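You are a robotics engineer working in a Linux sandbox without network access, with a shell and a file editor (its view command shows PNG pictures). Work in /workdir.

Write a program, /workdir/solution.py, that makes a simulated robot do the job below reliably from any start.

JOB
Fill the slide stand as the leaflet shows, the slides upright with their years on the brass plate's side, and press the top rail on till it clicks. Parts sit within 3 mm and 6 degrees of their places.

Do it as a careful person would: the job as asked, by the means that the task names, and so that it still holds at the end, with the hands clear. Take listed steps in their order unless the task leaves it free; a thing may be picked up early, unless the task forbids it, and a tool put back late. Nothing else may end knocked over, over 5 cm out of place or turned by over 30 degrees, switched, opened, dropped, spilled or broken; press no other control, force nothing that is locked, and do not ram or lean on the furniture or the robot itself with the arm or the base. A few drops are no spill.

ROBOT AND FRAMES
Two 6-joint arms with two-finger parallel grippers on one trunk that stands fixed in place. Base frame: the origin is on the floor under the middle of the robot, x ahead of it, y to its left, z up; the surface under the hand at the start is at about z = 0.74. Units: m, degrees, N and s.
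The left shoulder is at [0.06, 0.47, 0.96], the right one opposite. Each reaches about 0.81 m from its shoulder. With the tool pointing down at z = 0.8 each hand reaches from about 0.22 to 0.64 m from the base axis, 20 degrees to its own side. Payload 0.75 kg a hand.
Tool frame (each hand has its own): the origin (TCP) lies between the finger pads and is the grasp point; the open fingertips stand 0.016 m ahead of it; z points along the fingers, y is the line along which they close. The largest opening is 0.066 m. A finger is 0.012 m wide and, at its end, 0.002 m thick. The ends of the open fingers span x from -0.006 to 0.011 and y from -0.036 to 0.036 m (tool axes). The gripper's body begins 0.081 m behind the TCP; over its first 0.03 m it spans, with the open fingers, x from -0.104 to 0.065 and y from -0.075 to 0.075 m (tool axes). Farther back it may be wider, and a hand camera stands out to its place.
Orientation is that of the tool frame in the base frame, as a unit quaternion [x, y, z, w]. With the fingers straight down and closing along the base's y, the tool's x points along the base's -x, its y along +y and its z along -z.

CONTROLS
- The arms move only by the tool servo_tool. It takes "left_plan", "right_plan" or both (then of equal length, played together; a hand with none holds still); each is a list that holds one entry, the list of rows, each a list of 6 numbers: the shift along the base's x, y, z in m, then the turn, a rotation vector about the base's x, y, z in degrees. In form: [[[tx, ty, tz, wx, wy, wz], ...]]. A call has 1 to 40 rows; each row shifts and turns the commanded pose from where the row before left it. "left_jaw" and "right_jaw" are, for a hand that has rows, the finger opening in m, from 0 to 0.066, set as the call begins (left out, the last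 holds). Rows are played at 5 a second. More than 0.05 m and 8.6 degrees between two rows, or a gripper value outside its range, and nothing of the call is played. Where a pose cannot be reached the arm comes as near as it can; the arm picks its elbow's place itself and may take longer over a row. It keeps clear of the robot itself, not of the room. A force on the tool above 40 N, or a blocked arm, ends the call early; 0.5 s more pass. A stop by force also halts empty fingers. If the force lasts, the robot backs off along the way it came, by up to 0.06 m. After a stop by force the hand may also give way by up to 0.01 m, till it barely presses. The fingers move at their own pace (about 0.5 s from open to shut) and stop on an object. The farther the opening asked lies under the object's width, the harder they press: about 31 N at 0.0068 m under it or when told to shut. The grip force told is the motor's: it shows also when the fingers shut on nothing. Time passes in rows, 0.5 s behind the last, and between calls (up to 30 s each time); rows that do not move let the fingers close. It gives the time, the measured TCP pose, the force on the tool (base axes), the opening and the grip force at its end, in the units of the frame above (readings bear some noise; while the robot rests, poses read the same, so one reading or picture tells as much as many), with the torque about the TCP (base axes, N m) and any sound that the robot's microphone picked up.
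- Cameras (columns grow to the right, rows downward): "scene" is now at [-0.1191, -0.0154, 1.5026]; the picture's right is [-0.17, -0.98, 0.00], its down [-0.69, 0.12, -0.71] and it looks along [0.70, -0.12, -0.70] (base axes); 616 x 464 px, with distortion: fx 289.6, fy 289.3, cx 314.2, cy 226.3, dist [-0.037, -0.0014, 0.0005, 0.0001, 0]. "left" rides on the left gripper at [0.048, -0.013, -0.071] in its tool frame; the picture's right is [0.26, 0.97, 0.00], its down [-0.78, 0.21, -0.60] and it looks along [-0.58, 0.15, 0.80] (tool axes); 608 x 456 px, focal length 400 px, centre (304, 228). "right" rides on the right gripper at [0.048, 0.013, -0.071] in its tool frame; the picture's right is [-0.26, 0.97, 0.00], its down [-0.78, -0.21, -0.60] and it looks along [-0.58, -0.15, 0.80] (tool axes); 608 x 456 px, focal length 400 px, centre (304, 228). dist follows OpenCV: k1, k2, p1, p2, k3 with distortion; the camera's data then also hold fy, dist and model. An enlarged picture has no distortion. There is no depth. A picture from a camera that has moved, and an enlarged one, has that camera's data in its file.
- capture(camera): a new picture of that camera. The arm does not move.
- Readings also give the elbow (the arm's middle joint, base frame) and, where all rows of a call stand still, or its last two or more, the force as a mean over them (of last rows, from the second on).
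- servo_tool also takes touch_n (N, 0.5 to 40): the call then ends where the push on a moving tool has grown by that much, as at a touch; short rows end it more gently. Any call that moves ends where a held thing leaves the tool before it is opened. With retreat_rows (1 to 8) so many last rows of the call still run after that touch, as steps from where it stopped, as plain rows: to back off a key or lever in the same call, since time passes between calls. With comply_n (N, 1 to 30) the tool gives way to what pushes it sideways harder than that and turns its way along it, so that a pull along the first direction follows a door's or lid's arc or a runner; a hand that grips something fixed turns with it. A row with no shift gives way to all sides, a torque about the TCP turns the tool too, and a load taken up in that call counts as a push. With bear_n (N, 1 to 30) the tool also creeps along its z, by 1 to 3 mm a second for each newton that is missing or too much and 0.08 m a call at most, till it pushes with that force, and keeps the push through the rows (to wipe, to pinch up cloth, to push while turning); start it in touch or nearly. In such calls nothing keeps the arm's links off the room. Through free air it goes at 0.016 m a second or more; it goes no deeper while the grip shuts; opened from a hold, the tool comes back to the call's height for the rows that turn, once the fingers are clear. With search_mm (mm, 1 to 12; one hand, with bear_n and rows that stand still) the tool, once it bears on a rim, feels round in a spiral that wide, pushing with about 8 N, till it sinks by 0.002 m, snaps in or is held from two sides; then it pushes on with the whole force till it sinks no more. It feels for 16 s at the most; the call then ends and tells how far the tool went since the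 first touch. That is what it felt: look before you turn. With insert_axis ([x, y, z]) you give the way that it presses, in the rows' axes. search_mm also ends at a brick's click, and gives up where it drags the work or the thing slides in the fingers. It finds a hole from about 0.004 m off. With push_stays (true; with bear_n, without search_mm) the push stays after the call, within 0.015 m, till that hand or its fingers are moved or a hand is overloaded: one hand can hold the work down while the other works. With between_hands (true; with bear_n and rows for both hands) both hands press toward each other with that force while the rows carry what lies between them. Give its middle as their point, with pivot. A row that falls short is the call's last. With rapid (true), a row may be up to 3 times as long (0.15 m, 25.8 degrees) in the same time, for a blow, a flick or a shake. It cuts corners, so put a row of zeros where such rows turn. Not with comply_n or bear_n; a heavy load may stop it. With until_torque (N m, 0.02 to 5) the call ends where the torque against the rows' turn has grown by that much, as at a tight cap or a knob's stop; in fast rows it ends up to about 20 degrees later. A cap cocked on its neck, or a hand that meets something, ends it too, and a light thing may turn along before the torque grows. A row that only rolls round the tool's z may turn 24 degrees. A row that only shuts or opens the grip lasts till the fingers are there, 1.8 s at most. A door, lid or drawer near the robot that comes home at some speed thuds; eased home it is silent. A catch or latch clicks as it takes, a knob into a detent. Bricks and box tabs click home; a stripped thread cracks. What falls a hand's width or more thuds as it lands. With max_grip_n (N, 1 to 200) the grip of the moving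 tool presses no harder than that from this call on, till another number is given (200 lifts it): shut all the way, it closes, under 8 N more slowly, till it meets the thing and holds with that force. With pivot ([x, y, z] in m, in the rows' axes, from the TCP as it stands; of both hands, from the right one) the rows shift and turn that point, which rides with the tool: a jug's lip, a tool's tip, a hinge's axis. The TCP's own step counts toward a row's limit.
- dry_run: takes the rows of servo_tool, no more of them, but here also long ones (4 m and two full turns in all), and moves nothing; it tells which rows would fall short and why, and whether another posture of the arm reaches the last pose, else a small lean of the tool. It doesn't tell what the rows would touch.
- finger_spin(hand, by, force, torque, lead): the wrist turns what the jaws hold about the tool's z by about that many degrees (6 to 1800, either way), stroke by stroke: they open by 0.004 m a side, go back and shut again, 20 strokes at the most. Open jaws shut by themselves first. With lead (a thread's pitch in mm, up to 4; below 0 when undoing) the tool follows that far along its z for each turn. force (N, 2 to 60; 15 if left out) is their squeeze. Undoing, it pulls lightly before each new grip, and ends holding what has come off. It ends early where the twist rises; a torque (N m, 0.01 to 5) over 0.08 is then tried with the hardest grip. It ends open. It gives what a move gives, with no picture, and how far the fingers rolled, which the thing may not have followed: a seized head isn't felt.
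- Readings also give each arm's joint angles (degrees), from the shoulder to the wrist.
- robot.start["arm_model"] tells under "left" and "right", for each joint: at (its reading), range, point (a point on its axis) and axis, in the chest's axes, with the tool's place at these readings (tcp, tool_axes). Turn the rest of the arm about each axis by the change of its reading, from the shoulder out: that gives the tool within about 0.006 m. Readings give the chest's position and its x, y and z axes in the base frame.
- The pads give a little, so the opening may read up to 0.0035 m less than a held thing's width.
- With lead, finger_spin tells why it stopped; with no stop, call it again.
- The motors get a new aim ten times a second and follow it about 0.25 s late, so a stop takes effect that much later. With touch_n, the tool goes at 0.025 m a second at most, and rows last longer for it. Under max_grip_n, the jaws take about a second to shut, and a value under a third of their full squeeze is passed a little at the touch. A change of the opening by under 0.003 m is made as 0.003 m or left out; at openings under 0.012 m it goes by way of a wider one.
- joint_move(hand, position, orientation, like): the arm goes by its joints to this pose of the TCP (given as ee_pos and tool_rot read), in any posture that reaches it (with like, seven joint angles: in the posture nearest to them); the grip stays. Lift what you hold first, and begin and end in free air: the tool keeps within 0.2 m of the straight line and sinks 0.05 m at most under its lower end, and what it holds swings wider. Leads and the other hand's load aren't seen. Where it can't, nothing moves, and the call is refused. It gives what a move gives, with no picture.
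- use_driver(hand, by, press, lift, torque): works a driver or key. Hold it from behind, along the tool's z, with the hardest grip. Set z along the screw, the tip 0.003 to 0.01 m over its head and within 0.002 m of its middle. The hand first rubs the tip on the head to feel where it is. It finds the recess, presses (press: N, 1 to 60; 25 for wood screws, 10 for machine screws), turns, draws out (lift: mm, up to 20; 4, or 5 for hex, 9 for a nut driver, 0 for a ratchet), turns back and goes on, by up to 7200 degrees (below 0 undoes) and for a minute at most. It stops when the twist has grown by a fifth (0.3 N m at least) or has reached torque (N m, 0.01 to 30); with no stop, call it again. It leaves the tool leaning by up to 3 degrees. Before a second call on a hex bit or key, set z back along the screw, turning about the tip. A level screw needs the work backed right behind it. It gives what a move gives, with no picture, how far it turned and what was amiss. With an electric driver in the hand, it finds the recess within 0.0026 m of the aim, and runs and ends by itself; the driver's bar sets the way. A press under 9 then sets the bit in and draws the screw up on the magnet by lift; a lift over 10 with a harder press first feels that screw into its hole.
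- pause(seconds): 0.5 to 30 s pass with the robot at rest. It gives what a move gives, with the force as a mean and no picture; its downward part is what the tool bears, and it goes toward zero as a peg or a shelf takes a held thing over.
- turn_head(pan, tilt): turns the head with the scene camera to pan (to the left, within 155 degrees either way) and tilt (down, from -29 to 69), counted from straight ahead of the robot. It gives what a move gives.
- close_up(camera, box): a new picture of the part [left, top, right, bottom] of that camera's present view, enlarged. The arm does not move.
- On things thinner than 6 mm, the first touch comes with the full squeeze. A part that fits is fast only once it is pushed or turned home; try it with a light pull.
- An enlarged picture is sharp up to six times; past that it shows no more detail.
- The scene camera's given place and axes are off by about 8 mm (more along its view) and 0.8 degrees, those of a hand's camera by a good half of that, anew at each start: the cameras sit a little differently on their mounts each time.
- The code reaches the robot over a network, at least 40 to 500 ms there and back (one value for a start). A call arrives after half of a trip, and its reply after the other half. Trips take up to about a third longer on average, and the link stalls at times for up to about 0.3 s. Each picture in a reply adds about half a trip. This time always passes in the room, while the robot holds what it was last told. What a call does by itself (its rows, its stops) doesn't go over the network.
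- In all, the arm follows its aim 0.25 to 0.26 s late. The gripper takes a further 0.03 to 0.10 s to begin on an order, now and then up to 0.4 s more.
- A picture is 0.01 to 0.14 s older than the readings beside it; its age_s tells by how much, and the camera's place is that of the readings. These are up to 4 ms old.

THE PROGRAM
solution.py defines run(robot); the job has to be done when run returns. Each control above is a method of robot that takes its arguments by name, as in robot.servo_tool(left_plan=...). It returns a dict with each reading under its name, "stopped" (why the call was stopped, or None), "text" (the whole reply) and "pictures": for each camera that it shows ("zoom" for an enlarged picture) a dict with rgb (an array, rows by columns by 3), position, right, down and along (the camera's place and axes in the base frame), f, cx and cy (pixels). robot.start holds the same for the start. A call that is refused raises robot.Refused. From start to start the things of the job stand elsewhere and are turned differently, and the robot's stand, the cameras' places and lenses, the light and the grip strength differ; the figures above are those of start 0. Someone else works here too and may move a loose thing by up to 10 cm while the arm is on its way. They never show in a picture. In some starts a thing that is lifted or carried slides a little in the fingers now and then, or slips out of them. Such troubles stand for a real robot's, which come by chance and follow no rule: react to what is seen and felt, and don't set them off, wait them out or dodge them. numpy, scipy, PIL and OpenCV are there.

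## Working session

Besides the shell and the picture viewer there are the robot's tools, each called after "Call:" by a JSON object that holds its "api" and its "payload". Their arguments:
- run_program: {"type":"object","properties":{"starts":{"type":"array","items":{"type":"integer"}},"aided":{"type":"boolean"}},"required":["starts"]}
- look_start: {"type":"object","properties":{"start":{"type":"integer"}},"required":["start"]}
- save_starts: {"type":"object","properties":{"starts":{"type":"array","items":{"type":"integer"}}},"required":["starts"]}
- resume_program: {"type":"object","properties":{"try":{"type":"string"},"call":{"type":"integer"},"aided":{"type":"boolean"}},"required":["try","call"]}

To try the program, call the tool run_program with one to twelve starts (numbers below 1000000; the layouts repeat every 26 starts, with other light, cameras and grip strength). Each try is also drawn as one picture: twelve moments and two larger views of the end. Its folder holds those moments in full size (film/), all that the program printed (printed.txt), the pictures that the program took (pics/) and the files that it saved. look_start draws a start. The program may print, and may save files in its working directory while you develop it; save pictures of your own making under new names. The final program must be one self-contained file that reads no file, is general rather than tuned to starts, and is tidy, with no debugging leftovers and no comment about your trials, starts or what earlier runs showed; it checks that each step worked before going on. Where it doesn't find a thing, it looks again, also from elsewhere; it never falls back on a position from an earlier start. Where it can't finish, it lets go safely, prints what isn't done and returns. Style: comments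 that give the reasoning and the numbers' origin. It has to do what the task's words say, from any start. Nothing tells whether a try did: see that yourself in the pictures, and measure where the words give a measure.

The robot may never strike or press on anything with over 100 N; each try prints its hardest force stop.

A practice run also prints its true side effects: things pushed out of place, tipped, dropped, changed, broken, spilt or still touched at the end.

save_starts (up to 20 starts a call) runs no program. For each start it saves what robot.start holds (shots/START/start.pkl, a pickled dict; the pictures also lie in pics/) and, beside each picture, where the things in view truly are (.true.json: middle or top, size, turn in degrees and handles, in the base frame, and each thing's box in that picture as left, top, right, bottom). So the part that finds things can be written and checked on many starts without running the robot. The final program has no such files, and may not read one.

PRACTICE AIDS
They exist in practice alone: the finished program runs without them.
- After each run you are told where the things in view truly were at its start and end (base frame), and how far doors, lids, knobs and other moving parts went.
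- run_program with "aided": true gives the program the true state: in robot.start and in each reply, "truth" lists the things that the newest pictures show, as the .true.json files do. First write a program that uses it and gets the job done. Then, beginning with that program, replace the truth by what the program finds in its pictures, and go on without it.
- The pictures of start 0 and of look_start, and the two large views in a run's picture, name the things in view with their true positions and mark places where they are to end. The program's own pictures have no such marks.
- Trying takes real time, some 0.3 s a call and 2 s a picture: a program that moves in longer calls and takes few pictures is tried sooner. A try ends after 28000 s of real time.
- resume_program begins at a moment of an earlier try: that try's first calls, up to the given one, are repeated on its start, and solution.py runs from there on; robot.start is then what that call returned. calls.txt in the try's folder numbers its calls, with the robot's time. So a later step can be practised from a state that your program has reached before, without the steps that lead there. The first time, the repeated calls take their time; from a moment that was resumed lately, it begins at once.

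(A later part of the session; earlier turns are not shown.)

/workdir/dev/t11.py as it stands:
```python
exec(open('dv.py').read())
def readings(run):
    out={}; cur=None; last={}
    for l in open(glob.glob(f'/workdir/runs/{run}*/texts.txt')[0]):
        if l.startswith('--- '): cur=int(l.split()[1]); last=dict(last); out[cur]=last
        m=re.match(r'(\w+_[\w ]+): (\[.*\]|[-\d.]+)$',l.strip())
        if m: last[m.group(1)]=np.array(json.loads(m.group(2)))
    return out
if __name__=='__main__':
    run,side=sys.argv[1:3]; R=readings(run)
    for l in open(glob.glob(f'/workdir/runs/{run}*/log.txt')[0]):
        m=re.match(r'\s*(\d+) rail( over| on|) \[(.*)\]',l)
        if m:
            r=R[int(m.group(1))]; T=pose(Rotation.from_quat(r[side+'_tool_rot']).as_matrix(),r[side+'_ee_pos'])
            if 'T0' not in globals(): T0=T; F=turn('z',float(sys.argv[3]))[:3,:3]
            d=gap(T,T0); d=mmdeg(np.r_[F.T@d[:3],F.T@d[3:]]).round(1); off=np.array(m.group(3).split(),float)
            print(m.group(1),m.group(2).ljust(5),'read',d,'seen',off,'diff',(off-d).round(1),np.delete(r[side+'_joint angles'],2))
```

```bash
cd /workdir; sed -n 200,520p src/f_job.py; cat dev/aid.py dev/e8.py dev/ed.py dev/build.py
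```

```text
                return
            arms, others = [arm for arm in self.arms if arm.load is None], self.obstacles(thing)
            path = Floor(thing, others, grips, arms).way(penalty)
            if path is None or len(path) < 2:
                break
            if thing is self.stand:
                # It may twist in the jaws; after under a quarter turn it is still plain which end is which.
                path = path[np.cumprod(np.abs(wrap(yaw_of(path) - yaw_of(thing.T))) < 80) > 0]
            best = (0, None, None, 0)
            for arm, (G, drawback) in itertools.product(arms, grips):
                T = path @ G
                room = np.minimum(arm.slack(T) - 0.006, body_clearance(T, others) - 0.015)
                steps = int(np.cumprod(room > 0).sum())
                if (steps > 1 and arm.slack(back_off(T[0], 0.034)) > 0.006 and body_clearance(T[0], [thing]) > 0.015
                        and finger_clearance(T[0], NARROW, others) > 0.002):
                    merit = (steps + 6 * (steps == len(path))) / (1 + 0.25 * drawback) + 100 * min(room[:steps].min(), 0.02)
                    best = max(best, (merit, arm, G, steps), key=lambda b: b[0])
            _, arm, G, steps = best
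            if arm is None:
                break
            trace("shove", thing, arm, G, path, steps)
            self.seize(arm, thing, G, width)
            self.drag(arm, thing, path[:steps], G)
            self.survey()
        if not is_done(thing.T):
            raise Trouble(f"the {thing.name} cannot be slid to where it is needed")

    def drag(self, arm, thing, path, G):
        if thing is self.stand and self.origin is None:
            self.origin = thing.T
        # The hand takes most of the weight (the stand's is 7 N), or friction would twist the
        # thing out of the jaws, but it leaves no height to fall.
        error, lift = gap(arm.true, arm.read), (5 if thing is self.stand else 2) * arm.give()[2]
        tools = [nudge(shift(z=lift) @ T @ G, -error) for T in path]
        poses = [arm.aim]
        for T in tools + [shift(z=-lift) @ tools[-1]]:
            poses += route(arm.side, poses[-1], T, 0.013, 4.5)
        try:
            arm.play(poses[1:], touching=True)
        finally:
            self.relocate(thing, flattened(nudge(arm.read, error) @ inv(G)))
        trace("dragged", thing.T[:2, 3].round(3), round(yaw_of(thing.T)))
        arm.relax()
        self.let_go(arm)

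    # ---- the work place ----------------------------------------------------------------

    def slide_options(self, colour, stand):
        """(arm, grip, spare reach) for each way to bring a slide to the stand at poses `stand`."""
        options, slide = [], self.slides[colour]
        entering = stand @ shift(z=0.02) @ MOUTH[colour]
        arm = self.carrier(slide)
        if arm:
            return [(arm, inv(arm.held), arm.slack(entering @ inv(arm.held)))]
        still = Thing("stand", STAND, on_table(0, 0, 0), STAND_BULK)
        for arm, G in itertools.product(self.arms, map(slide_grip, SLIDE_TILTS)):
            taking = slide.T @ G
            spare = arm.slack(np.array([taking, shift(z=0.025) @ taking])).min() + 0.015
            if spare > 0.015:
                spare = np.minimum(spare, arm.slack(entering @ G))
                options.append((arm, G, np.minimum(spare, body_clearance(still.T @ inv(stand) @ taking, [still]))))
        return options

    def cap_reach(self, arm, G, stand):
        """The spare reach for putting the rail, held by grip G, on the stand: one way round and
        the other. A hand that leans away from its shoulder leaves the other no room to watch."""
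        T = np.array([[shift(z=z) @ stand @ CAP @ way @ G for way in (np.eye(4), HALF_TURN)] for z in (0.035, 0)])
        return np.minimum(arm.slack(T), 0.04 - 0.1 * T[..., 1, 2] * np.sign(SHOULDER[arm.side][1])).min(0)

    def ease(self, stand, names):
        """The spare reach for the most awkward of these parts, with the stand at poses `stand`."""
        def spares(name):
            if name in self.slides:
                return [option[2] for option in self.slide_options(name, stand)]
            arm = self.carrier(self.rail)
            grips = [(arm, inv(arm.held))] if arm else [(a, top_grip(0, 0.009, 0, 0)) for a in self.arms]
            return [self.cap_reach(a, G, stand).max(0) for a, G in grips]

        return np.min([np.max([np.full(stand.shape[:-2], -1.0)] + spares(name), axis=0) for name in names], axis=0)

    def bring_stand(self, name):
        """The two shoulders are 0.94 m apart, so the stand has to be close before the robot for
        both hands to reach into it. It is slid there, and the rail out of its way first."""
        def penalty(P):
            cost = np.full(len(P), np.inf)
            near = (P[:, 0, 3] < 0.46) & (np.abs(P[:, 1, 3]) < 0.2)
            if near.any():
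                cost[near] = 40 * np.maximum(0.035 - self.ease(P[near], to_do), 0)
            return cost

        in_hand = any(arm.load for arm in self.arms)
        to_do = [name] if in_hand else [c for c in COLOURS if c not in self.placed] + ["rail"]
        if self.ease(self.stand.T, [name]) > 0.008 and (self.placed or in_hand or self.ease(self.stand.T, to_do) > 0.02):
            return
        grips = POST_GRIPS if self.placed else BARE_POST_GRIPS
        path = Floor(self.stand, self.holders, grips, [arm for arm in self.arms if arm.load is None]).way(penalty)
        if path is None:
            raise Trouble("there is no room to bring the stand within reach")
        if self.rail_lies:
            self.ready_rail(path)
        self.shove(self.stand, grips, 0.0125, penalty, lambda T: self.ease(T, to_do) > 0.02)

    # ---- slides ------------------------------------------------------------------------

    def fetch_slide(self, colour):
        slide, holder = self.slides[colour], self.seat[colour]
        options = self.slide_options(colour, self.stand.T)
        if not options:
            raise Trouble(f"the {colour} slide is out of reach")
        # Of the ways with reach to spare, the one nearest to 20 degrees of tilt gives the best view.
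        arm, G, spare = max(options, key=lambda o: min(o[2], 0.035) - abs(lean_of(o[1]) - 160) / 5000)
        trace("slide", colour, arm, G, spare)
        view = self.approach(arm, holder, slide.T @ G)
        # The slide is free to stand anywhere along its groove.
        fit = fit_near([view], [slide], [t for t in self.group(holder) if t is not slide], slide.T, spread([3, 0.3, 0.3], 0.3))
        trace("slide", view, fit)
        if fit.good():
            slide.T = fit.motion @ slide.T
        trace("year", float(year_contrast(view, slide)))
        arm.settle(slide.T @ G, 0.002, jaw=0.061)
        if abs(arm.grip(SIDE - 0.006) - SIDE) > 0.004:
            raise Trouble(f"the grip on the {colour} slide failed")
        arm.carry_off(slide)
        del self.seat[colour]
        arm.move_by(z=0.028, step=0.007)

    def sight_slide(self, arm, target, mm=2.5, degrees=1.0):
        """One picture of the held slide and the stand. Returns how far the slide is off the target."""
        view, slide = arm.look(), arm.load
        slide.T = arm.true @ arm.held
        # It can slip in the jaws' plane, and turn about the line of closing.
        fit = fit_either(view, [slide], self.group(self.stand), slide.T, spread(1.5, [3, 1.5, 1.5]), spread([2, 2, 6], [8, 3, 3]))
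        trace("held", view, fit)
        if not fit.good():
            raise Trouble(f"the {slide.name} slide is not seen in the hand")
        slide.T = fit.motion @ slide.T
        arm.held = inv(arm.true) @ slide.T
        view.hide(slide)
        self.sight(arm, self.stand, mm, degrees, view)
        slide.T = arm.true @ arm.held
        return gap(inv(target) @ slide.T, np.eye(4))

    def feed(self, arm, mouth):
        """Lowers the held slide into the grooves under mouth, which take it within 2.5 mm."""
        self.other(arm).park()
        # For the first look the hand is held more upright, or the stand would be out of its view.
        tilt = np.degrees(np.arcsin(arm.held[2, 1]))
        arm.travel(shift(z=0.03) @ mouth @ turn("x", np.clip(tilt, -12, 12) - tilt) @ inv(arm.held))
        self.sight_slide(arm, mouth, 7, 3)
        for _ in range(6):
            arm.settle(shift(z=0.006) @ mouth @ inv(arm.held))
            off = self.sight_slide(arm, mouth)
            trace("over", off)
            if np.abs(off[:2]).max() > 0.0013 or norm(off[3:]) > np.radians(2):
                continue
            # Down till the fingertips are 4 mm above the posts.
            tool = mouth @ inv(arm.held)
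            room = min(carry(tool, p.corners)[:, 2].min() for p in finger_parts(SIDE)) - TABLE - POST_TOP - 0.004
            arm.glide(shift(z=-min(room, 0.018)) @ tool, step=0.006)
            off = self.sight_slide(arm, mouth)
            trace("in", off)
            if off[2] < -0.007 and np.abs(off[:2]).max() < 0.0025:
                return
        raise Trouble(f"the {arm.load.name} slide does not go into its grooves")

    def fill(self, colour):
        slide = self.slides[colour]
        self.bring_stand(colour)
        if not self.carrier(slide):
            self.fetch_slide(colour)
        arm = self.carrier(slide)
        self.feed(arm, self.stand.T @ MOUTH[colour])
        arm.load = None
        arm.grip(0.06)
        slide.T = self.stand.T @ SLOT[colour]
        self.placed.append(colour)
        arm.move_by(z=0.025, jaw=OPEN)
        faces = sorted(yaw_of(self.stand.T) + np.array([-90, 90]), key=lambda a: abs(wrap(a - yaw_of(arm.true))))
        arm.travel(self.vantage(arm, slide.T[:3, 3], faces, 0.27, (12, 24, 0)))
        view = self.sight(arm, self.stand)
        fit = fit_near([view], [slide], [t for t in self.group(self.stand) if t is not slide], slide.T, spread(1, 1))
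        trace("seated", view, fit)
        trace("colour", float(colour_match(view, slide.T, colour, [t for t in self.group(self.stand) if t is not slide])), float(year_contrast(view, slide)))

    # ---- the rail ----------------------------------------------------------------------

    def capping_options(self, stand):
        """(arm, grip, merit) for each grip with which the rail can be put on."""
        options = []
        for arm, (G, drawback) in itertools.product(self.arms, CAPPING_GRIPS):
            spare = self.cap_reach(arm, G, stand).max()
            if spare > 0.015 or drawback == 0:
                options.append((arm, G, min(spare, 0.03) - drawback / 200))
        return options

    def capping_merits(self, options, rail, stand):
        """Per option and rail pose, the least of its merit and the room there is for taking the rail."""
        things = [*self.holders, Thing("stand", STAND, stand, STAND_BULK)]
        merits = np.array([np.minimum(merit, arm.slack(rail @ G)) for arm, G, merit in options])
        for merit, (_, G, _) in zip(merits, options):
            worth = (merit > 0) & (merit > merits.max(0) - 0.008)
            T = rail[worth] @ G
            room = np.minimum(body_clearance(T, things) - 0.005, finger_clearance(T, NARROW, things) + 0.006)
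            merit[worth] = np.minimum(merit[worth], room)
            merit[~worth] = np.minimum(merit[~worth], 0)
        return merits

    def ready_rail(self, path):
        """Slides the rail off the stand's path, to where a hand can take it near its middle."""
        def gap_to_path(P):
            points = P[..., None, :3, 3] + np.linspace(-0.1, 0.1, 9)[:, None] * P[..., None, :3, 0]
            return np.min([(np.abs(carry(inv(T), points)[..., :2]) - STAND_BULK[0][:2]).max(-1).min(-1)
                           for T in path], axis=0) - RAIL_BULK[0][1]

        def ease(P):
            return self.capping_merits(options, P, path[-1]).max(0)

        def penalty(P):
            cost = np.where(gap_to_path(P) > 0.03, 0, np.inf)
            if np.any(cost == 0):
                cost[cost == 0] = 40 * np.maximum(0.02 - ease(P[cost == 0]), 0)
            return cost

        def is_done(T):
            if len(path) > 1:
                return gap_to_path(T) > 0.018
            return ease(T[None]) > 0.008

        options = self.capping_options(path[-1])
        self.shove(self.rail, RAIL_GRIPS, 0.02, penalty, is_done)

    def fetch_rail(self):
        self.ready_rail([self.stand.T])
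        options = self.capping_options(self.stand.T)
        arm, G, _ = options[self.capping_merits(options, self.rail.T[None], self.stand.T).argmax()]
        trace("cap", arm, G)
        self.seize(arm, self.rail, G, 0.02)
        arm.carry_off(self.rail)
        arm.move_by(z=0.02)

    def sight_rail(self, watcher):
        """Finds the rail over the stand. The hand that holds it sees little else, so the other
        hand looks, from two places some 70 degrees apart."""
        rail, stand, point = self.rail, self.group(self.stand), carry(self.stand.T @ CAP, [0, 0, 0])
        side = 90 * np.sign(SHOULDER[watcher.side][1])
        *places, middle = [self.vantage(watcher, point, side + way * np.array([35, 25, 45, 15, 5]), 0.33, (24, 32, 18))
                           for way in (1, -1, 0)]
        first, second = sorted(places, key=lambda T: norm(gap(T, watcher.true)[:3]))
        if norm(gap(first, watcher.true)[:3]) > 0.02:
            watcher.travel(middle, first, jaw=OPEN)
        views = [self.sight(watcher, self.stand)]
        watcher.travel(middle, second)
        views.append(self.sight(watcher, self.stand))
        sigma = spread([9, 6, 6], 3)
        fit = max((Fit(views, [rail], stand, rail.T, sigma, fit_wide(view, [rail], stand, rail.T, sigma).d).refine((10, 6, 4, 3))
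                   for view in views), key=lambda f: f.score)
        fit = slid_along(fit, rail.T)
        for view in views:
            trace("rail", view, fit)
        if not fit.good():
            raise Trouble("the rail is not seen over the stand")
        rail.T = fit.motion @ rail.T
        arm = self.carrier(rail)
        if arm:
            arm.held = inv(arm.true) @ rail.T
        return gap(inv(same_way(self.stand.T @ CAP, rail.T)) @ rail.T, np.eye(4))

    def cap(self):
        self.bring_stand("rail")
        if not self.carrier(self.rail):
            self.fetch_rail()
        arm = self.carrier(self.rail)
        cap = self.stand.T @ CAP @ turn("z", 180 * self.cap_reach(arm, inv(arm.held), self.stand.T).argmax())
        self.other(arm).park()
        arm.travel(shift(z=0.035) @ cap @ inv(arm.held))
        clicks = self.link.clicks
        self.seat_rail(arm, cap)
        if not arm.press(lambda: self.link.clicks > clicks):
            arm.move_by(z=0.02)
            raise Trouble("the rail does not click")
        self.capped, self.rail.T = True, cap
        self.let_go(arm)
        self.other(arm).park()

    def seat_rail(self, arm, cap):
        watcher = self.other(arm)
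        trace("rail", self.sight_rail(watcher))
        for attempt in range(6):
            arm.settle(shift(z=RAIL_SKIRT + 0.005) @ cap @ inv(arm.held))
            off = self.sight_rail(watcher)
            trace("rail over", off)
            # The skirt has 3 mm of play all round; the ends are 0.1 m from the middle.
            if max(abs(off[0]), abs(off[1]) + 0.1 * abs(off[5])) > 0.002 + 0.0003 * attempt or abs(off[4]) > np.radians(1.5):
                continue
            arm.glide(shift(z=-0.002) @ cap @ inv(arm.held), step=0.005)
            off = self.sight_rail(watcher)
            trace("rail on", off)
            if off[2] + 0.09 * abs(off[4]) < RAIL_SKIRT - 0.0015:
                return
        raise Trouble("the rail does not go over the posts")

    def put_back(self):
        """Slides the finished stand, by its rail, to where it stood."""
        def misses(P):
            return (norm(P[..., :2, 3] - self.origin[:2, 3], axis=-1) / 0.05,
                    np.abs(wrap(yaw_of(P) - yaw_of(self.origin))) / 30)

        # The task allows 5 cm and 30 degrees; 3 cm and 18 degrees leave room for what is mis-seen.
        if self.origin is not None:
            self.shove(self.stand, CAPPED_GRIPS, 0.02, lambda P: 5 * np.hypot(*misses(P)), lambda T: max(misses(T)) < 0.6)

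    # ---- setbacks ----------------------------------------------------------------------

    def withdraw(self):
        """After a setback: lets go of what is only being slid, and keeps what is being carried."""
        for arm in self.arms:
            arm.resume()
            if arm.load is None and arm.read[2, 3] < CLEAR - 0.03:
                self.let_go(arm)
import pickle, time
np.set_printoptions(precision=4,suppress=True,linewidth=170)
def mmdeg(d): return np.r_[d[:3]*1e3,np.degrees(d[3:])].round(1)
TRUTH={}
def take_truth(r):
    for t in r.get('truth') or []:
        n=t['name']
        if 'framed' in n: n=n.split()[0]
        elif n=='slide stand': n='stand'
        elif n=='top rail': n='rail'
        else: continue
        TRUTH[n]=t
_call=Link.call
NCALL=[0]
def call(self,control,**a):
    r=_call(self,control,**a); take_truth(r); NCALL[0]+=1
    with open('texts.txt','a') as f: f.write(f'--- {NCALL[0]} {control} '+str({k:(len(v[0]) if k.endswith('plan') else v) for k,v in a.items()})+'\n'+r['text']+'\n')
    if control not in('capture','close_up'):
        t=r['text'].lower()
        for w in ('thud','click','sound','crack','heard'):
            if w in t: print('   SOUND',NCALL[0],[l for l in t.split('\n') if w in l][0][:200]); break
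        if r['stopped']: print('   STOP',NCALL[0],r['stopped'][:200])
    return r
Link.call=call
NOV=[0]
def overlay(v,things,others=(),tag=''):
    im=(255*(v.rgb/255.)**(1/1.3)).astype(np.uint8)[...,::-1].copy()
    P,N,S=outline(v,things,others,step=3.0); U=v.project(P)
    for u in U[v.shows(U)].round().astype(int): im[u[1],u[0]]=(0,255,0)
    cv2.putText(im,f'{NOV[0]} c{NCALL[0]} {tag}',(4,16),0,0.5,(0,0,255),1)
    cv2.imwrite(f'ov_{NOV[0]:03d}.png',im); NOV[0]+=1
def true_survey(job):
    job.link.call('capture',camera='scene'); T=TRUTH
    job.stand.T=on_table(*T['stand']['centre'][:2],T['stand']['yaw'])
    job.rail.T=on_table(*T['rail']['centre'][:2],T['rail']['yaw'])
    job.holders=[]; job.seat={}
    for h,cs in (('left',('blue','purple','yellow')),('right',('white','red','green'))):
        p=(np.array(T[cs[2]]['centre'])+(np.array(T[cs[0]]['centre'])+T[cs[1]]['centre'])/2)/2
        H=Thing('holder',HOLDER,on_table(*p[:2],T[cs[0]]['yaw']),HOLDER_BULK); job.holders.append(H)
        for c,S in zip(cs,SEATS): job.slides[c].T=H.T@S; job.seat[c]=H
def trace(tag,*a):
    if isinstance(a[0],View):
        v,f=a[:2]; moved=[Thing(t.name,t.parts,f.motion@t.T) for t in f.things]
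        print(f'{NCALL[0]:3d} ov{NOV[0]} {tag} {f.things[0].name} {f.share:.2f}/{f.points}',mmdeg(f.d)); overlay(v,moved,f.others,tag)
    elif tag=='surveyed':
        j=a[0]; print(f'{NCALL[0]:3d} surveyed',*[f'{t.name} {t.T[:2,3].round(3)} {yaw_of(t.T):.0f}' for t in j.obstacles()],'| truth',*[f"{n} {np.round(TRUTH[n]['centre'][:2],3)} {TRUTH[n]['yaw']:.0f}" for n in ('stand','rail') if n in TRUTH])
    elif tag=='shove':
        th,arm,G,path,steps=a; print(f'{NCALL[0]:3d} shove',th.name,arm.side,'x',G[0,3].round(3),'z-axis',G[:3,2].round(2),'y-axis',G[:3,1].round(2),f'{steps}/{len(path)}',path[0][:2,3],round(yaw_of(path[0])),'->',path[steps-1][:2,3],round(yaw_of(path[steps-1])))
    else:
        print(f'{NCALL[0]:3d}',tag,*[x.side if isinstance(x,Arm) else mmdeg(x) if np.shape(x)==(6,) else (x[:3,3].round(3),x[:3,2].round(2)) if np.shape(x)==(4,4) else np.round(x,3) if isinstance(x,float) else x for x in a])
def show(a,tag=''):
    print(NCALL[0],tag,'t',a.link.now['time_s'],'true',a.true[:3,3],'read-cmd',mmdeg(gap(a.read,a.command)),'F',a.reading('force'),'w',a.reading('width'),a.reading('finger_force'))
def tr(link,*names):
    link.call('capture',camera='scene')
    for n in names: t=TRUTH[n]; print('   truth',n,t['centre'],t['yaw'],t.get('tilt'))


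def save_state(job,name):
    st=dict(stand=job.stand.T,rail=job.rail.T,origin=job.origin,holders=[h.T for h in job.holders],placed=job.placed,capped=job.capped,
        seat={c:job.holders.index(h) for c,h in job.seat.items()},slides={c:s.T for c,s in job.slides.items()},
        head=job.head.cast,level=job.level,
        arms=[{**{k:v for k,v in a.__dict__.items() if k not in('link','load')},'load':a.load and a.load.name} for a in job.arms],ncall=NCALL[0])
    pickle.dump(st,open(name,'wb'))
def load_state(robot,name):
    st=pickle.load(open(name,'rb')); job=Job.__new__(Job); link=Link(robot)
    _init=Arm.__init__; Arm.__init__=lambda a,l,s:a.__dict__.update(link=l,side=s); Job.__init__(job,robot); Arm.__init__=_init
    job.stand.T=st['stand']; job.rail.T=st.get('rail'); job.origin=st['origin']; job.placed=st.get('placed',list(COLOURS)); job.capped=st.get('capped',False)
    job.holders=[Thing('holder',HOLDER,T,HOLDER_BULK) for T in st['holders']]
    job.seat={c:job.holders[i] for c,i in st.get('seat',{}).items()}
    for c in COLOURS: job.slides[c].T=st['slides'][c] if 'slides' in st else job.stand.T@SLOT[c]
    for a,d in zip(job.arms,st['arms']):
        a.__dict__.update(d); n=d.get('load','rail' if a.side==st.get('side') else None); a.load=n and {**job.slides,'rail':job.rail}[n]
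    NCALL[0]=st.get('ncall',0); job.level=st.get('level'); job.plate_found=True
    job.head=Head(job.link)
    if 'head' in st: job.head.cast=st['head']
    else: job.head.overview()
    return job


import builtins
_LOG=open('log.txt','w')
def print(*a):
    s=' '.join(str(x) for x in a); _LOG.write(s+'\n'); _LOG.flush()
    if any(w in s for w in ('TROUBLE','DROPPED','DONE','SOUND','STOP','truth ','Not done')) and 'surveyed' not in s or VERBOSE[0]: builtins.print(s[:170])
VERBOSE=[False]
def run(robot):
    job=Job(robot); take_truth(robot.start)
    for attempt in range(6):
        try:
            job.withdraw(); job.survey()
            for c in COLOURS:
                if c not in job.placed: job.fill(c); save_state(job,f'state_{NCALL[0]}.pkl')
            if not job.capped: job.cap(); save_state(job,f'state_{NCALL[0]}.pkl')
            job.put_back()
            for a in job.arms: a.park()
            print('DONE calls',NCALL[0],'time',job.link.now['time_s'],'cpu',time.process_time())
            break
        except Dropped as e:
            print(NCALL[0],'DROPPED',e); save_state(job,f'state_{NCALL[0]}.pkl')
            for a in job.arms: a.park()
            tr(job.link,e.thing.name); break
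        except (Trouble,robot.Refused) as e: print(NCALL[0],'TROUBLE',e)
def sub(f,a,b):
    f='/workdir/src/'+f; s=open(f).read(); assert s.count(a)>=1,(f,a); open(f,'w').write(s.replace(a,b))
def between(f,a,b,new):
    f='/workdir/src/'+f; s=open(f).read(); i=s.index(a); j=s.index(b,i) if b else len(s); open(f,'w').write(s[:i]+new+s[j:])
import sys,glob
fs=sorted(glob.glob('/workdir/src/[a-z]_*.py'))
if len(sys.argv)>1 and sys.argv[1].startswith('upto='): fs=[f for f in fs if f.split('/')[-1][0]<=sys.argv[1][5]]; sys.argv.pop(1)
open('/workdir/solution.py','w').write(''.join(open(f).read() for f in fs)+''.join('\n\n'+open('/workdir/dev/'+a).read() for a in sys.argv[1:]))
```

```bash
cd /workdir; cat dev/rp.py; cat dev/t21.py | head -50; cat dev/sim.py | head -120; grep -h "TROUBLE" runs/018*/log.txt runs/019*/log.txt | sed 's/^[0-9]* //' | sort | uniq -c; grep -l "head camera does not find" runs/01[89]*/log.txt
```

```text
exec(open('/workdir/dev/t11.py').read().split("if __name__")[0])
import os
class Run:
    def __init__(s,name):
        s.dir=glob.glob(f'/workdir/runs/{name}')[0]; s.name=name
        caps=[int(l.split()[0]) for l in open(s.dir+'/calls.txt') if 'capture' in l or 'close_up' in l]
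        fs=sorted(f for f in glob.glob(s.dir+'/pics/*.png') if not os.path.basename(f).startswith('000_'))
        fs=sorted(fs,key=lambda f:int(os.path.basename(f).split('_')[0]))
        s.pics=dict(zip(caps,fs)); s.ok=len(caps)==len(fs); s.log=open(s.dir+'/log.txt').read().split('\n'); s.R=readings(name)
        s.states={int(f.split('_')[-1][:-4]):f for f in glob.glob(s.dir+'/state_*.pkl')}
    def state(s,call):
        ks=[k for k in s.states if k<=call]; return pickle.load(open(s.states[max(ks) if ks else min(s.states)],'rb'))
    def read(s,call,side):
        r=s.R[call]; return pose(Rotation.from_quat(r[side+'_tool_rot']).as_matrix(),r[side+'_ee_pos'])
    def view(s,call):
        f=s.pics[call]; side=f.split('_')[-1][:-4]; a=[a for a in s.state(call)['arms'] if a['side']==side][0]
        T=s.read(call,side); v=View(pic(f),a['cast'],T@a['mount']); v.hide(Thing('f',finger_parts(float(s.R[call][side+'_width'])),T)); v.tool=T; v.side=side; v.mount=a['mount']
        return v
    def surveyed(s,call,name):
        l=[l for l in s.log if 'surveyed' in l and int(l.split()[0])<=call][-1].split('|')[0]
        return [on_table(*map(float,m[0].split()),float(m[1])) for m in re.findall(name+r' \[(.*?)\] (-?\d+)',l)]
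def runs(*pats): return [r for r in (Run(os.path.basename(d)) for p in pats for d in sorted(glob.glob(f'/workdir/runs/{p}_start*')) if glob.glob(d+'/state_*')) if r.ok]
exec(open('t17.py').read().split("def one")[0])
import copy
prev=pickle.load(open('t17.pkl','rb')); MED={n:np.median([o[1][:3] for o in prev if o[0]==n],0) for n in {o[0] for o in prev}}
exec("FLIP={}"+open('t17.py').read().split("FLIP={}")[1].split("if __name")[0])
def lifted(v,k):
    w=copy.copy(v); white=np.percentile(v.rgb.reshape(-1,3)[::7],85,axis=0); w.rgb=np.maximum(v.rgb,k*white).astype(np.float32)
    w.light=np.log(cv2.GaussianBlur(w.rgb,(0,0),0.7)+6).mean(2); w.hue=0*v.hue; w.likeness_of,w.edges_of={},{}
    return w
def one(a):
    global LO,HI
    k,(LO,HI,K,ROLL)=a; name,calls,kind,off,T,Ts,read=S[k]
    r=RUN.get(name) or RUN.setdefault(name,Run(name)); grp=[Thing('stand',STAND,T)]+[Thing(c,SLIDE[c],T@SLOT[c]) for c in COLOURS]
    views=[]; cap=T@CAP; R0=cap@turn('z',FLIP[name])@nudge(np.eye(4),np.r_[off[:3]/1e3,0,np.radians(off[4:])]); R0[:3,3]=read[:3,3]+cap[:3,:3]@MED[name]/1e3
    for c,(V,_) in zip(calls,Ts):
        v=r.view(c); v.T=V; f=Fit([v],grp,[],V@inv(v.mount),spread(3,1.5)).refine((4,3,2,2)); v.T=inv(f.motion)@V; views.append(lifted(v,K) if K else v)
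    rail=Thing('rail',RAIL,nudge(R0,np.random.default_rng(k).normal(size=6)*spread(5,2))); sigma=spread([9,9,9],[ROLL,3,3])
    fit=max((Fit(views,[rail],grp,rail.T,sigma,fit_wide(v,[rail],grp,rail.T,sigma,30).d).refine((10,6,4,3,2)) for v in views),key=lambda f:f.score)
    fit=slid_along(fit,rail.T); R=fit.motion@rail.T
    side='left' if v.side=='right' else 'right'; moved=norm(gap(r.read(calls[0],side),read)[:3])
    d=gap(R,read); return name,mmdeg(np.r_[cap[:3,:3].T@d[:3],cap[:3,:3].T@d[3:]*0]),fit.share,moved,0,f.share,calls,mmdeg(gap(inv(same_way(cap,R))@R,np.eye(4)))
if __name__=='__main__':
  for V in eval(sys.argv[1]):
    t0=time.time()
    with mp.Pool(2) as p: out=p.map(one,[(k,V) for k in range(len(S))])
    res=np.array([o[1][:3]-MED[o[0]] for o in out]); still=np.array([o[3]<0.0015 for o in out])
    print(V,'rms',np.sqrt((res**2).mean(0)).round(2),'still',still.sum(),np.sqrt((res[still]**2).mean(0)).round(2),'share',np.percentile([o[2] for o in out],(0,10,50)).round(2),round(time.time()-t0),[(o[0][-3:],o[6][0],round(o[3]*1e3),r.round().astype(int).tolist()) for o,r in zip(out,res) if norm(r)>4.5])
"""Kinematic stand-in: checks the planning of all layouts without the simulator."""
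import sys,os
os.environ['OMP_NUM_THREADS']=os.environ['OPENBLAS_NUM_THREADS']='1'
exec(open('dv.py').read())
VERB='-v' in sys.argv; SHAKE=int(([a[2:] for a in sys.argv if a.startswith('-d')] or [0])[0])
_print=print
exec(open('aid.py').read().replace("Link.call=call","").replace("open('log.txt','w')","open('/dev/null','w')")); print=_print
class R:
    def __init__(s,n): s.start=start(n); s.n=n
class Good:
    share=1; d=np.zeros(6); motion=np.eye(4)
    def good(s,*a): return True
def fake(job):
    L=job.link; L.now=dict(L.now)
    def setp(a,T): L.now[a.side+'_ee_pos']=T[:3,3]; L.now[a.side+'_tool_rot']=Rotation.from_matrix(T[:3,:3]).as_quat()
    def play(a,readings,jaw=None,touching=False,**o):
        NCALL[0]+=1
        for T in readings:
            U=tool_pose(a.side,joints(a.side,T)); job.worst=max(job.worst,norm(gap(U,T)[:3]) if T[2,3]<0.93 else 0)
        if readings: setp(a,U); a.aim=a.read
        if jaw is not None: L.now[a.side+'_width']=jaw
    Arm.play=play; Arm.look=lambda a:None; Arm.feel_table=lambda a:None; Arm.press=lambda a,f:True
    Arm.grip=lambda a,j:SIDE if j>0.04 else 0.0163
    Job.sight=lambda *a,**k:None
    Job.survey=lambda s:[a.park() for a in s.arms]
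    def drag(s,arm,thing,path,G):
        if thing is s.stand and s.origin is None: s.origin=thing.T
        job.legs.append(thing.name[0]+str(len(path))); arm.play(list(path@G)); s.relocate(thing,path[-1]); s.let_go(arm)
    Job.drag=drag
    Job.sight_slide=lambda s,arm,target,*a:gap(inv(target)@arm.true@arm.held,np.eye(4))
    def sight_rail(s,w):
        point=carry(s.stand.T@CAP,[0,0,0]); side=90*np.sign(SHOULDER[w.side][1]); arm=s.other(w)
        P=[s.vantage(w,point,side+way*np.array([35,25,45,15,5]),0.33,(24,32,18)) for way in (1,-1,0)]
        job.note=f'cap {arm.side[0]} lean {180-lean_of(arm.true):.0f} slack {slack(arm.side,arm.true):.3f} watcher {[round(float(w.slack(p)),3) for p in P]} apart {hand_clearance(np.array(P),arm.true).min():.3f} sep {abs(wrap(yaw_of(P[0])-yaw_of(P[1]))):.0f}'
        s.rail.T=arm.true@arm.held
        return gap(inv(same_way(s.stand.T@CAP,s.rail.T))@s.rail.T,np.eye(4))
    Job.sight_rail=sight_rail
fit_near=lambda *a:Good(); year_contrast=lambda *a:1.; colour_match=lambda *a:1.
_tr=trace
trace=lambda t,*a: None if a[0] is None or not VERB else _tr(t,*a)
def one(n):
    t0=time.time(); job=Job(R(n)); job.worst=0; job.legs=[]; job.note=''; fake(job); job.survey()
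    for k,(c,y) in layout(n).items(): TRUTH[k]=dict(centre=c,yaw=y)
    job.link.call=lambda *a,**k:None
    true_survey(job)
    if SHAKE:
        rng=np.random.default_rng(n+100*SHAKE)
        for _ in range(200):
            a=rng.uniform(0,7); T=shift(*rng.uniform(.05,.1)*np.array([np.cos(a),np.sin(a)]))@job.stand.T
            pts=carry(T,rim(.12,.045,0.005))
            if clearance(np.eye(4),pts,job.obstacles(job.stand))>0.01 and pts[:,0].min()>0.2 and pts[:,0].max()<0.74: job.stand.T=T; break
    home=job.stand.T
    try:
        for c in COLOURS: job.fill(c)
        w=job.stand.T; job.cap(); job.legs.append('|'); job.put_back()
        return f"{n} ok {' '.join(job.legs)} {w[:2,3].round(2)} {yaw_of(w):.0f} clip {job.worst:.3f} {job.note} {time.time()-t0:.0f}s"
    except Trouble as e: return f'{n} TROUBLE {e} {job.legs}'
if __name__=='__main__':
    import multiprocessing as mp
    with mp.Pool(os.cpu_count()) as p:
        for r in p.imap(one,[int(a) for a in sys.argv[1:] if a.isdigit()] or range(26)): print(r)
      2 TROUBLE lost sight of the stand
      7 TROUBLE the grip on the rail failed
      1 TROUBLE the head camera does not find the stand
      2 TROUBLE the left arm fell short of its aim
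      1 TROUBLE the left arm was stopped: stopped in row 4 (left hand): the force on the tool passed its limit at 40 N (the readings are from after the stop); the commanded pose is now the measured one
      1 TROUBLE the rail does not click
      5 TROUBLE the rail does not go over the posts
      1 TROUBLE the rail is not seen over the stand
      1 TROUBLE the right arm was stopped: stopped in row 12 (left hand): the arm was blocked; the commanded pose is now the measured one
      1 TROUBLE the right arm was stopped: stopped in row 2 (right hand): the force on the tool passed its limit at 41 N (the readings are from after the stop); the commanded pose is now the measured one
      1 TROUBLE the right arm was stopped: stopped in row 2 (right hand): the held thing left the tool; the commanded pose is now the measured one
      8 TROUBLE the stand is not where it was
      1 TROUBLE the white slide does not go into its grooves
      4 TROUBLE the white slide is not seen in the hand
runs/019_start109/log.txt
```

```bash
cd /workdir; grep -n "held thing left" runs/01[0-9]*/log.txt; f=$(grep -l "held thing left" runs/01[89]*/log.txt); grep -B14 -A6 "TROUBLE.*held thing left" $f | cut -c1-200; echo; grep -B12 -A6 "head camera does not find" runs/019_start109/log.txt | cut -c1-200; grep -h "held " runs/019*/log.txt | awk '{split($5,a,"/"); print $4, a[1]}' | sort | awk '{v[$1]=v[$1]" "$2} END{for(k in v) print k, substr(v[k],1,120)}'
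```

```text
runs/018_start101/log.txt:10:   STOP 21 stopped in row 2 (right hand): the held thing left the tool; the commanded pose is now the measured one
runs/018_start101/log.txt:11:21 TROUBLE the right arm was stopped: stopped in row 2 (right hand): the held thing left the tool; the commanded pose is now the measured one
  8 ov0 survey stand 0.95/471 [2.  0.6 4.7 0.3 0.7 1.9]
  9 ov1 survey holder 0.87/174 [ 2.7  2.2  2.7 -0.1  0.8 -1.9]
 10 ov2 survey holder 0.88/165 [3.3 9.6 8.7 0.2 0.4 1.2]
 11 ov3 survey rail 0.99/135 [ 3.9  7.4  8.7  0.   0.4 -2.3]
 11 plate 1.0 10.839 0.2
 11 surveyed stand [ 0.425 -0.034] -74 holder [0.45 0.22] -126 holder [ 0.504 -0.328] -67 rail [ 0.671 -0.304] 86 | truth stand [ 0.427 -0.034] -74 rail [ 0.673 -0.304] 85
 11 shove stand right x 0.03 z-axis [ 0.  0. -1.] y-axis [-1.  0.  0.] 15/15 [ 0.4255 -0.034 ] -74 -> [ 0.3355 -0.049 ] -179
 13 ov4 locate stand 0.93/262 [-1.7 -7.1 -0.9 -0.   2.3  0.1]
 16 ov5 locate stand 0.92/329 [-0.1  0.6  0.5 -0.   0.   0.1]
   STOP 21 stopped in row 2 (right hand): the held thing left the tool; the commanded pose is now the measured one
21 TROUBLE the right arm was stopped: stopped in row 2 (right hand): the held thing left the tool; the commanded pose is now the measured one
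 26 ov6 survey stand 0.89/460 [-2.3  3.6  6.5 -0.2  0.6 -1.4]
 27 ov7 survey holder 0.84/174 [ 2.8  2.2  2.6 -0.2  0.8 -1.8]
 28 ov8 survey holder 0.88/165 [3.2 9.5 8.6 0.2 0.5 1.1]
 29 ov9 survey rail 0.99/135 [ 3.9  7.3  8.6  0.   0.4 -2.3]
 29 surveyed stand [ 0.333 -0.048] -121 holder [0.453 0.22 ] -126 holder [ 0.508 -0.328] -67 rail [ 0.675 -0.303] 86 | truth stand [ 0.333 -0.048] -122 rail [ 0.673 -0.304] 85
 29 shove stand right x -0.03 z-axis [ 0.  0. -1.] y-axis [-1.  0.  0.] 9/9 [ 0.3334 -0.0476] -121 -> [ 0.3334 -0.0476] 179

244 press 7 [ 0.   0.  -0.6 -0.  -0.2 -0.1] [0.3, 1.1, 12.1]
245 press 10 [ 0.1  0.  -0.7 -0.  -0.2 -0.1] [-1.1, 1.6, 15.2]
246 press 13 [ 0.1  0.  -0.8 -0.  -0.2 -0.1] [-2.7, 3.7, 16.2]
   SOUND 247 heard: snap
247 press 16 [-0.3  0.2 -1.8 -0.  -0.2 -0.1] [4.3, -3.9, 22.7]
251 shove stand left x -0.01 z-axis [ 0.71 -0.   -0.71] y-axis [-0. -1.  0.] 9/14 [0.3626 0.1114] -14 -> [ 0.4826 -0.0036] 9
253 ov128 locate stand 0.91/334 [-2.7 -3.7  4.2  0.1 -0.3 -0.5]
255 ov129 locate stand 0.93/376 [ 0.8 -0.3 -2.1  0.2  0.   0. ]
258 dragged [ 0.472 -0.01 ] 7
264 ov130 survey stand 0.52/269 [ 6.5  1.1 -7.1  1.6 -0.5 -1.2]
265 ov131 survey stand 0.35/238 [-31.2  -1.9 -22.9   1.6  -0.3 -12.1]
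266 ov132 survey stand 0.29/263 [16.9  2.3 22.9 -0.7  0.3  6.6]
266 TROUBLE the head camera does not find the stand
268 ov133 survey stand 0.58/265 [ 7.8  0.4 -8.  -1.1 -0.6 13.9]
269 ov134 survey holder 1.00/147 [ 0.4  0.9  3.3 -0.4  1.  -0.4]
270 ov135 survey holder 0.90/134 [-1.5 -5.9 -6.7  0.2  1.2 -1.9]
270 surveyed stand [ 0.474 -0.01 ] 7 holder [ 0.523 -0.272] -104 holder [0.592 0.242] -58 | truth stand [ 0.465 -0.017] 7 rail [ 0.465 -0.017] -173
270 shove stand right x -0.003 z-axis [ 0.5   0.   -0.87] y-axis [0. 1. 0.] 7/7 [ 0.4741 -0.0104] 7 -> [ 0.5641 -0.0104] 44
272 ov136 locate stand 0.78/118 [ 9.  -3.   8.8 -1.   0.5 -1.7]
purple  0.89 0.94 0.94 0.95 0.95 0.95 0.95 0.96 0.96 0.97 0.97 0.98 0.98 0.98 0.98 0.98 0.98 0.99 0.99 0.99 0.99 0.99 1.00 1.00
red  0.84 0.88 0.91 0.91 0.91 0.93 0.93 0.94 0.94 0.94 0.94 0.94 0.95 0.95 0.95 0.96 0.96 0.96 0.96 0.97 0.97 0.97 0.98 0.98
yellow  0.68 0.76 0.79 0.79 0.87 0.90 0.91 0.91 0.93 0.93 0.93 0.93 0.93 0.94 0.94 0.95 0.96 0.96 0.96 0.96 0.96 0.96 0.97 0.97
white  0.43 0.44 0.46 0.47 0.51 0.52 0.53 0.61 0.61 0.61 0.64 0.65 0.66 0.66 0.68 0.78 0.78 0.79 0.81 0.83 0.83 0.84 0.89 0.90
green  0.83 0.86 0.89 0.90 0.91 0.92 0.93 0.93 0.93 0.93 0.94 0.94 0.95 0.96 0.97 0.97 0.97 0.97 0.97 0.97 0.98 0.98 0.98 0.98
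blue  0.92 0.94 0.94 0.94 0.95 0.96 0.96 0.97 0.97 0.98 0.99 0.99 0.99 0.99 0.99 0.99 0.99 0.99 1.00 1.00 1.00 1.00 1.00 1.00
```

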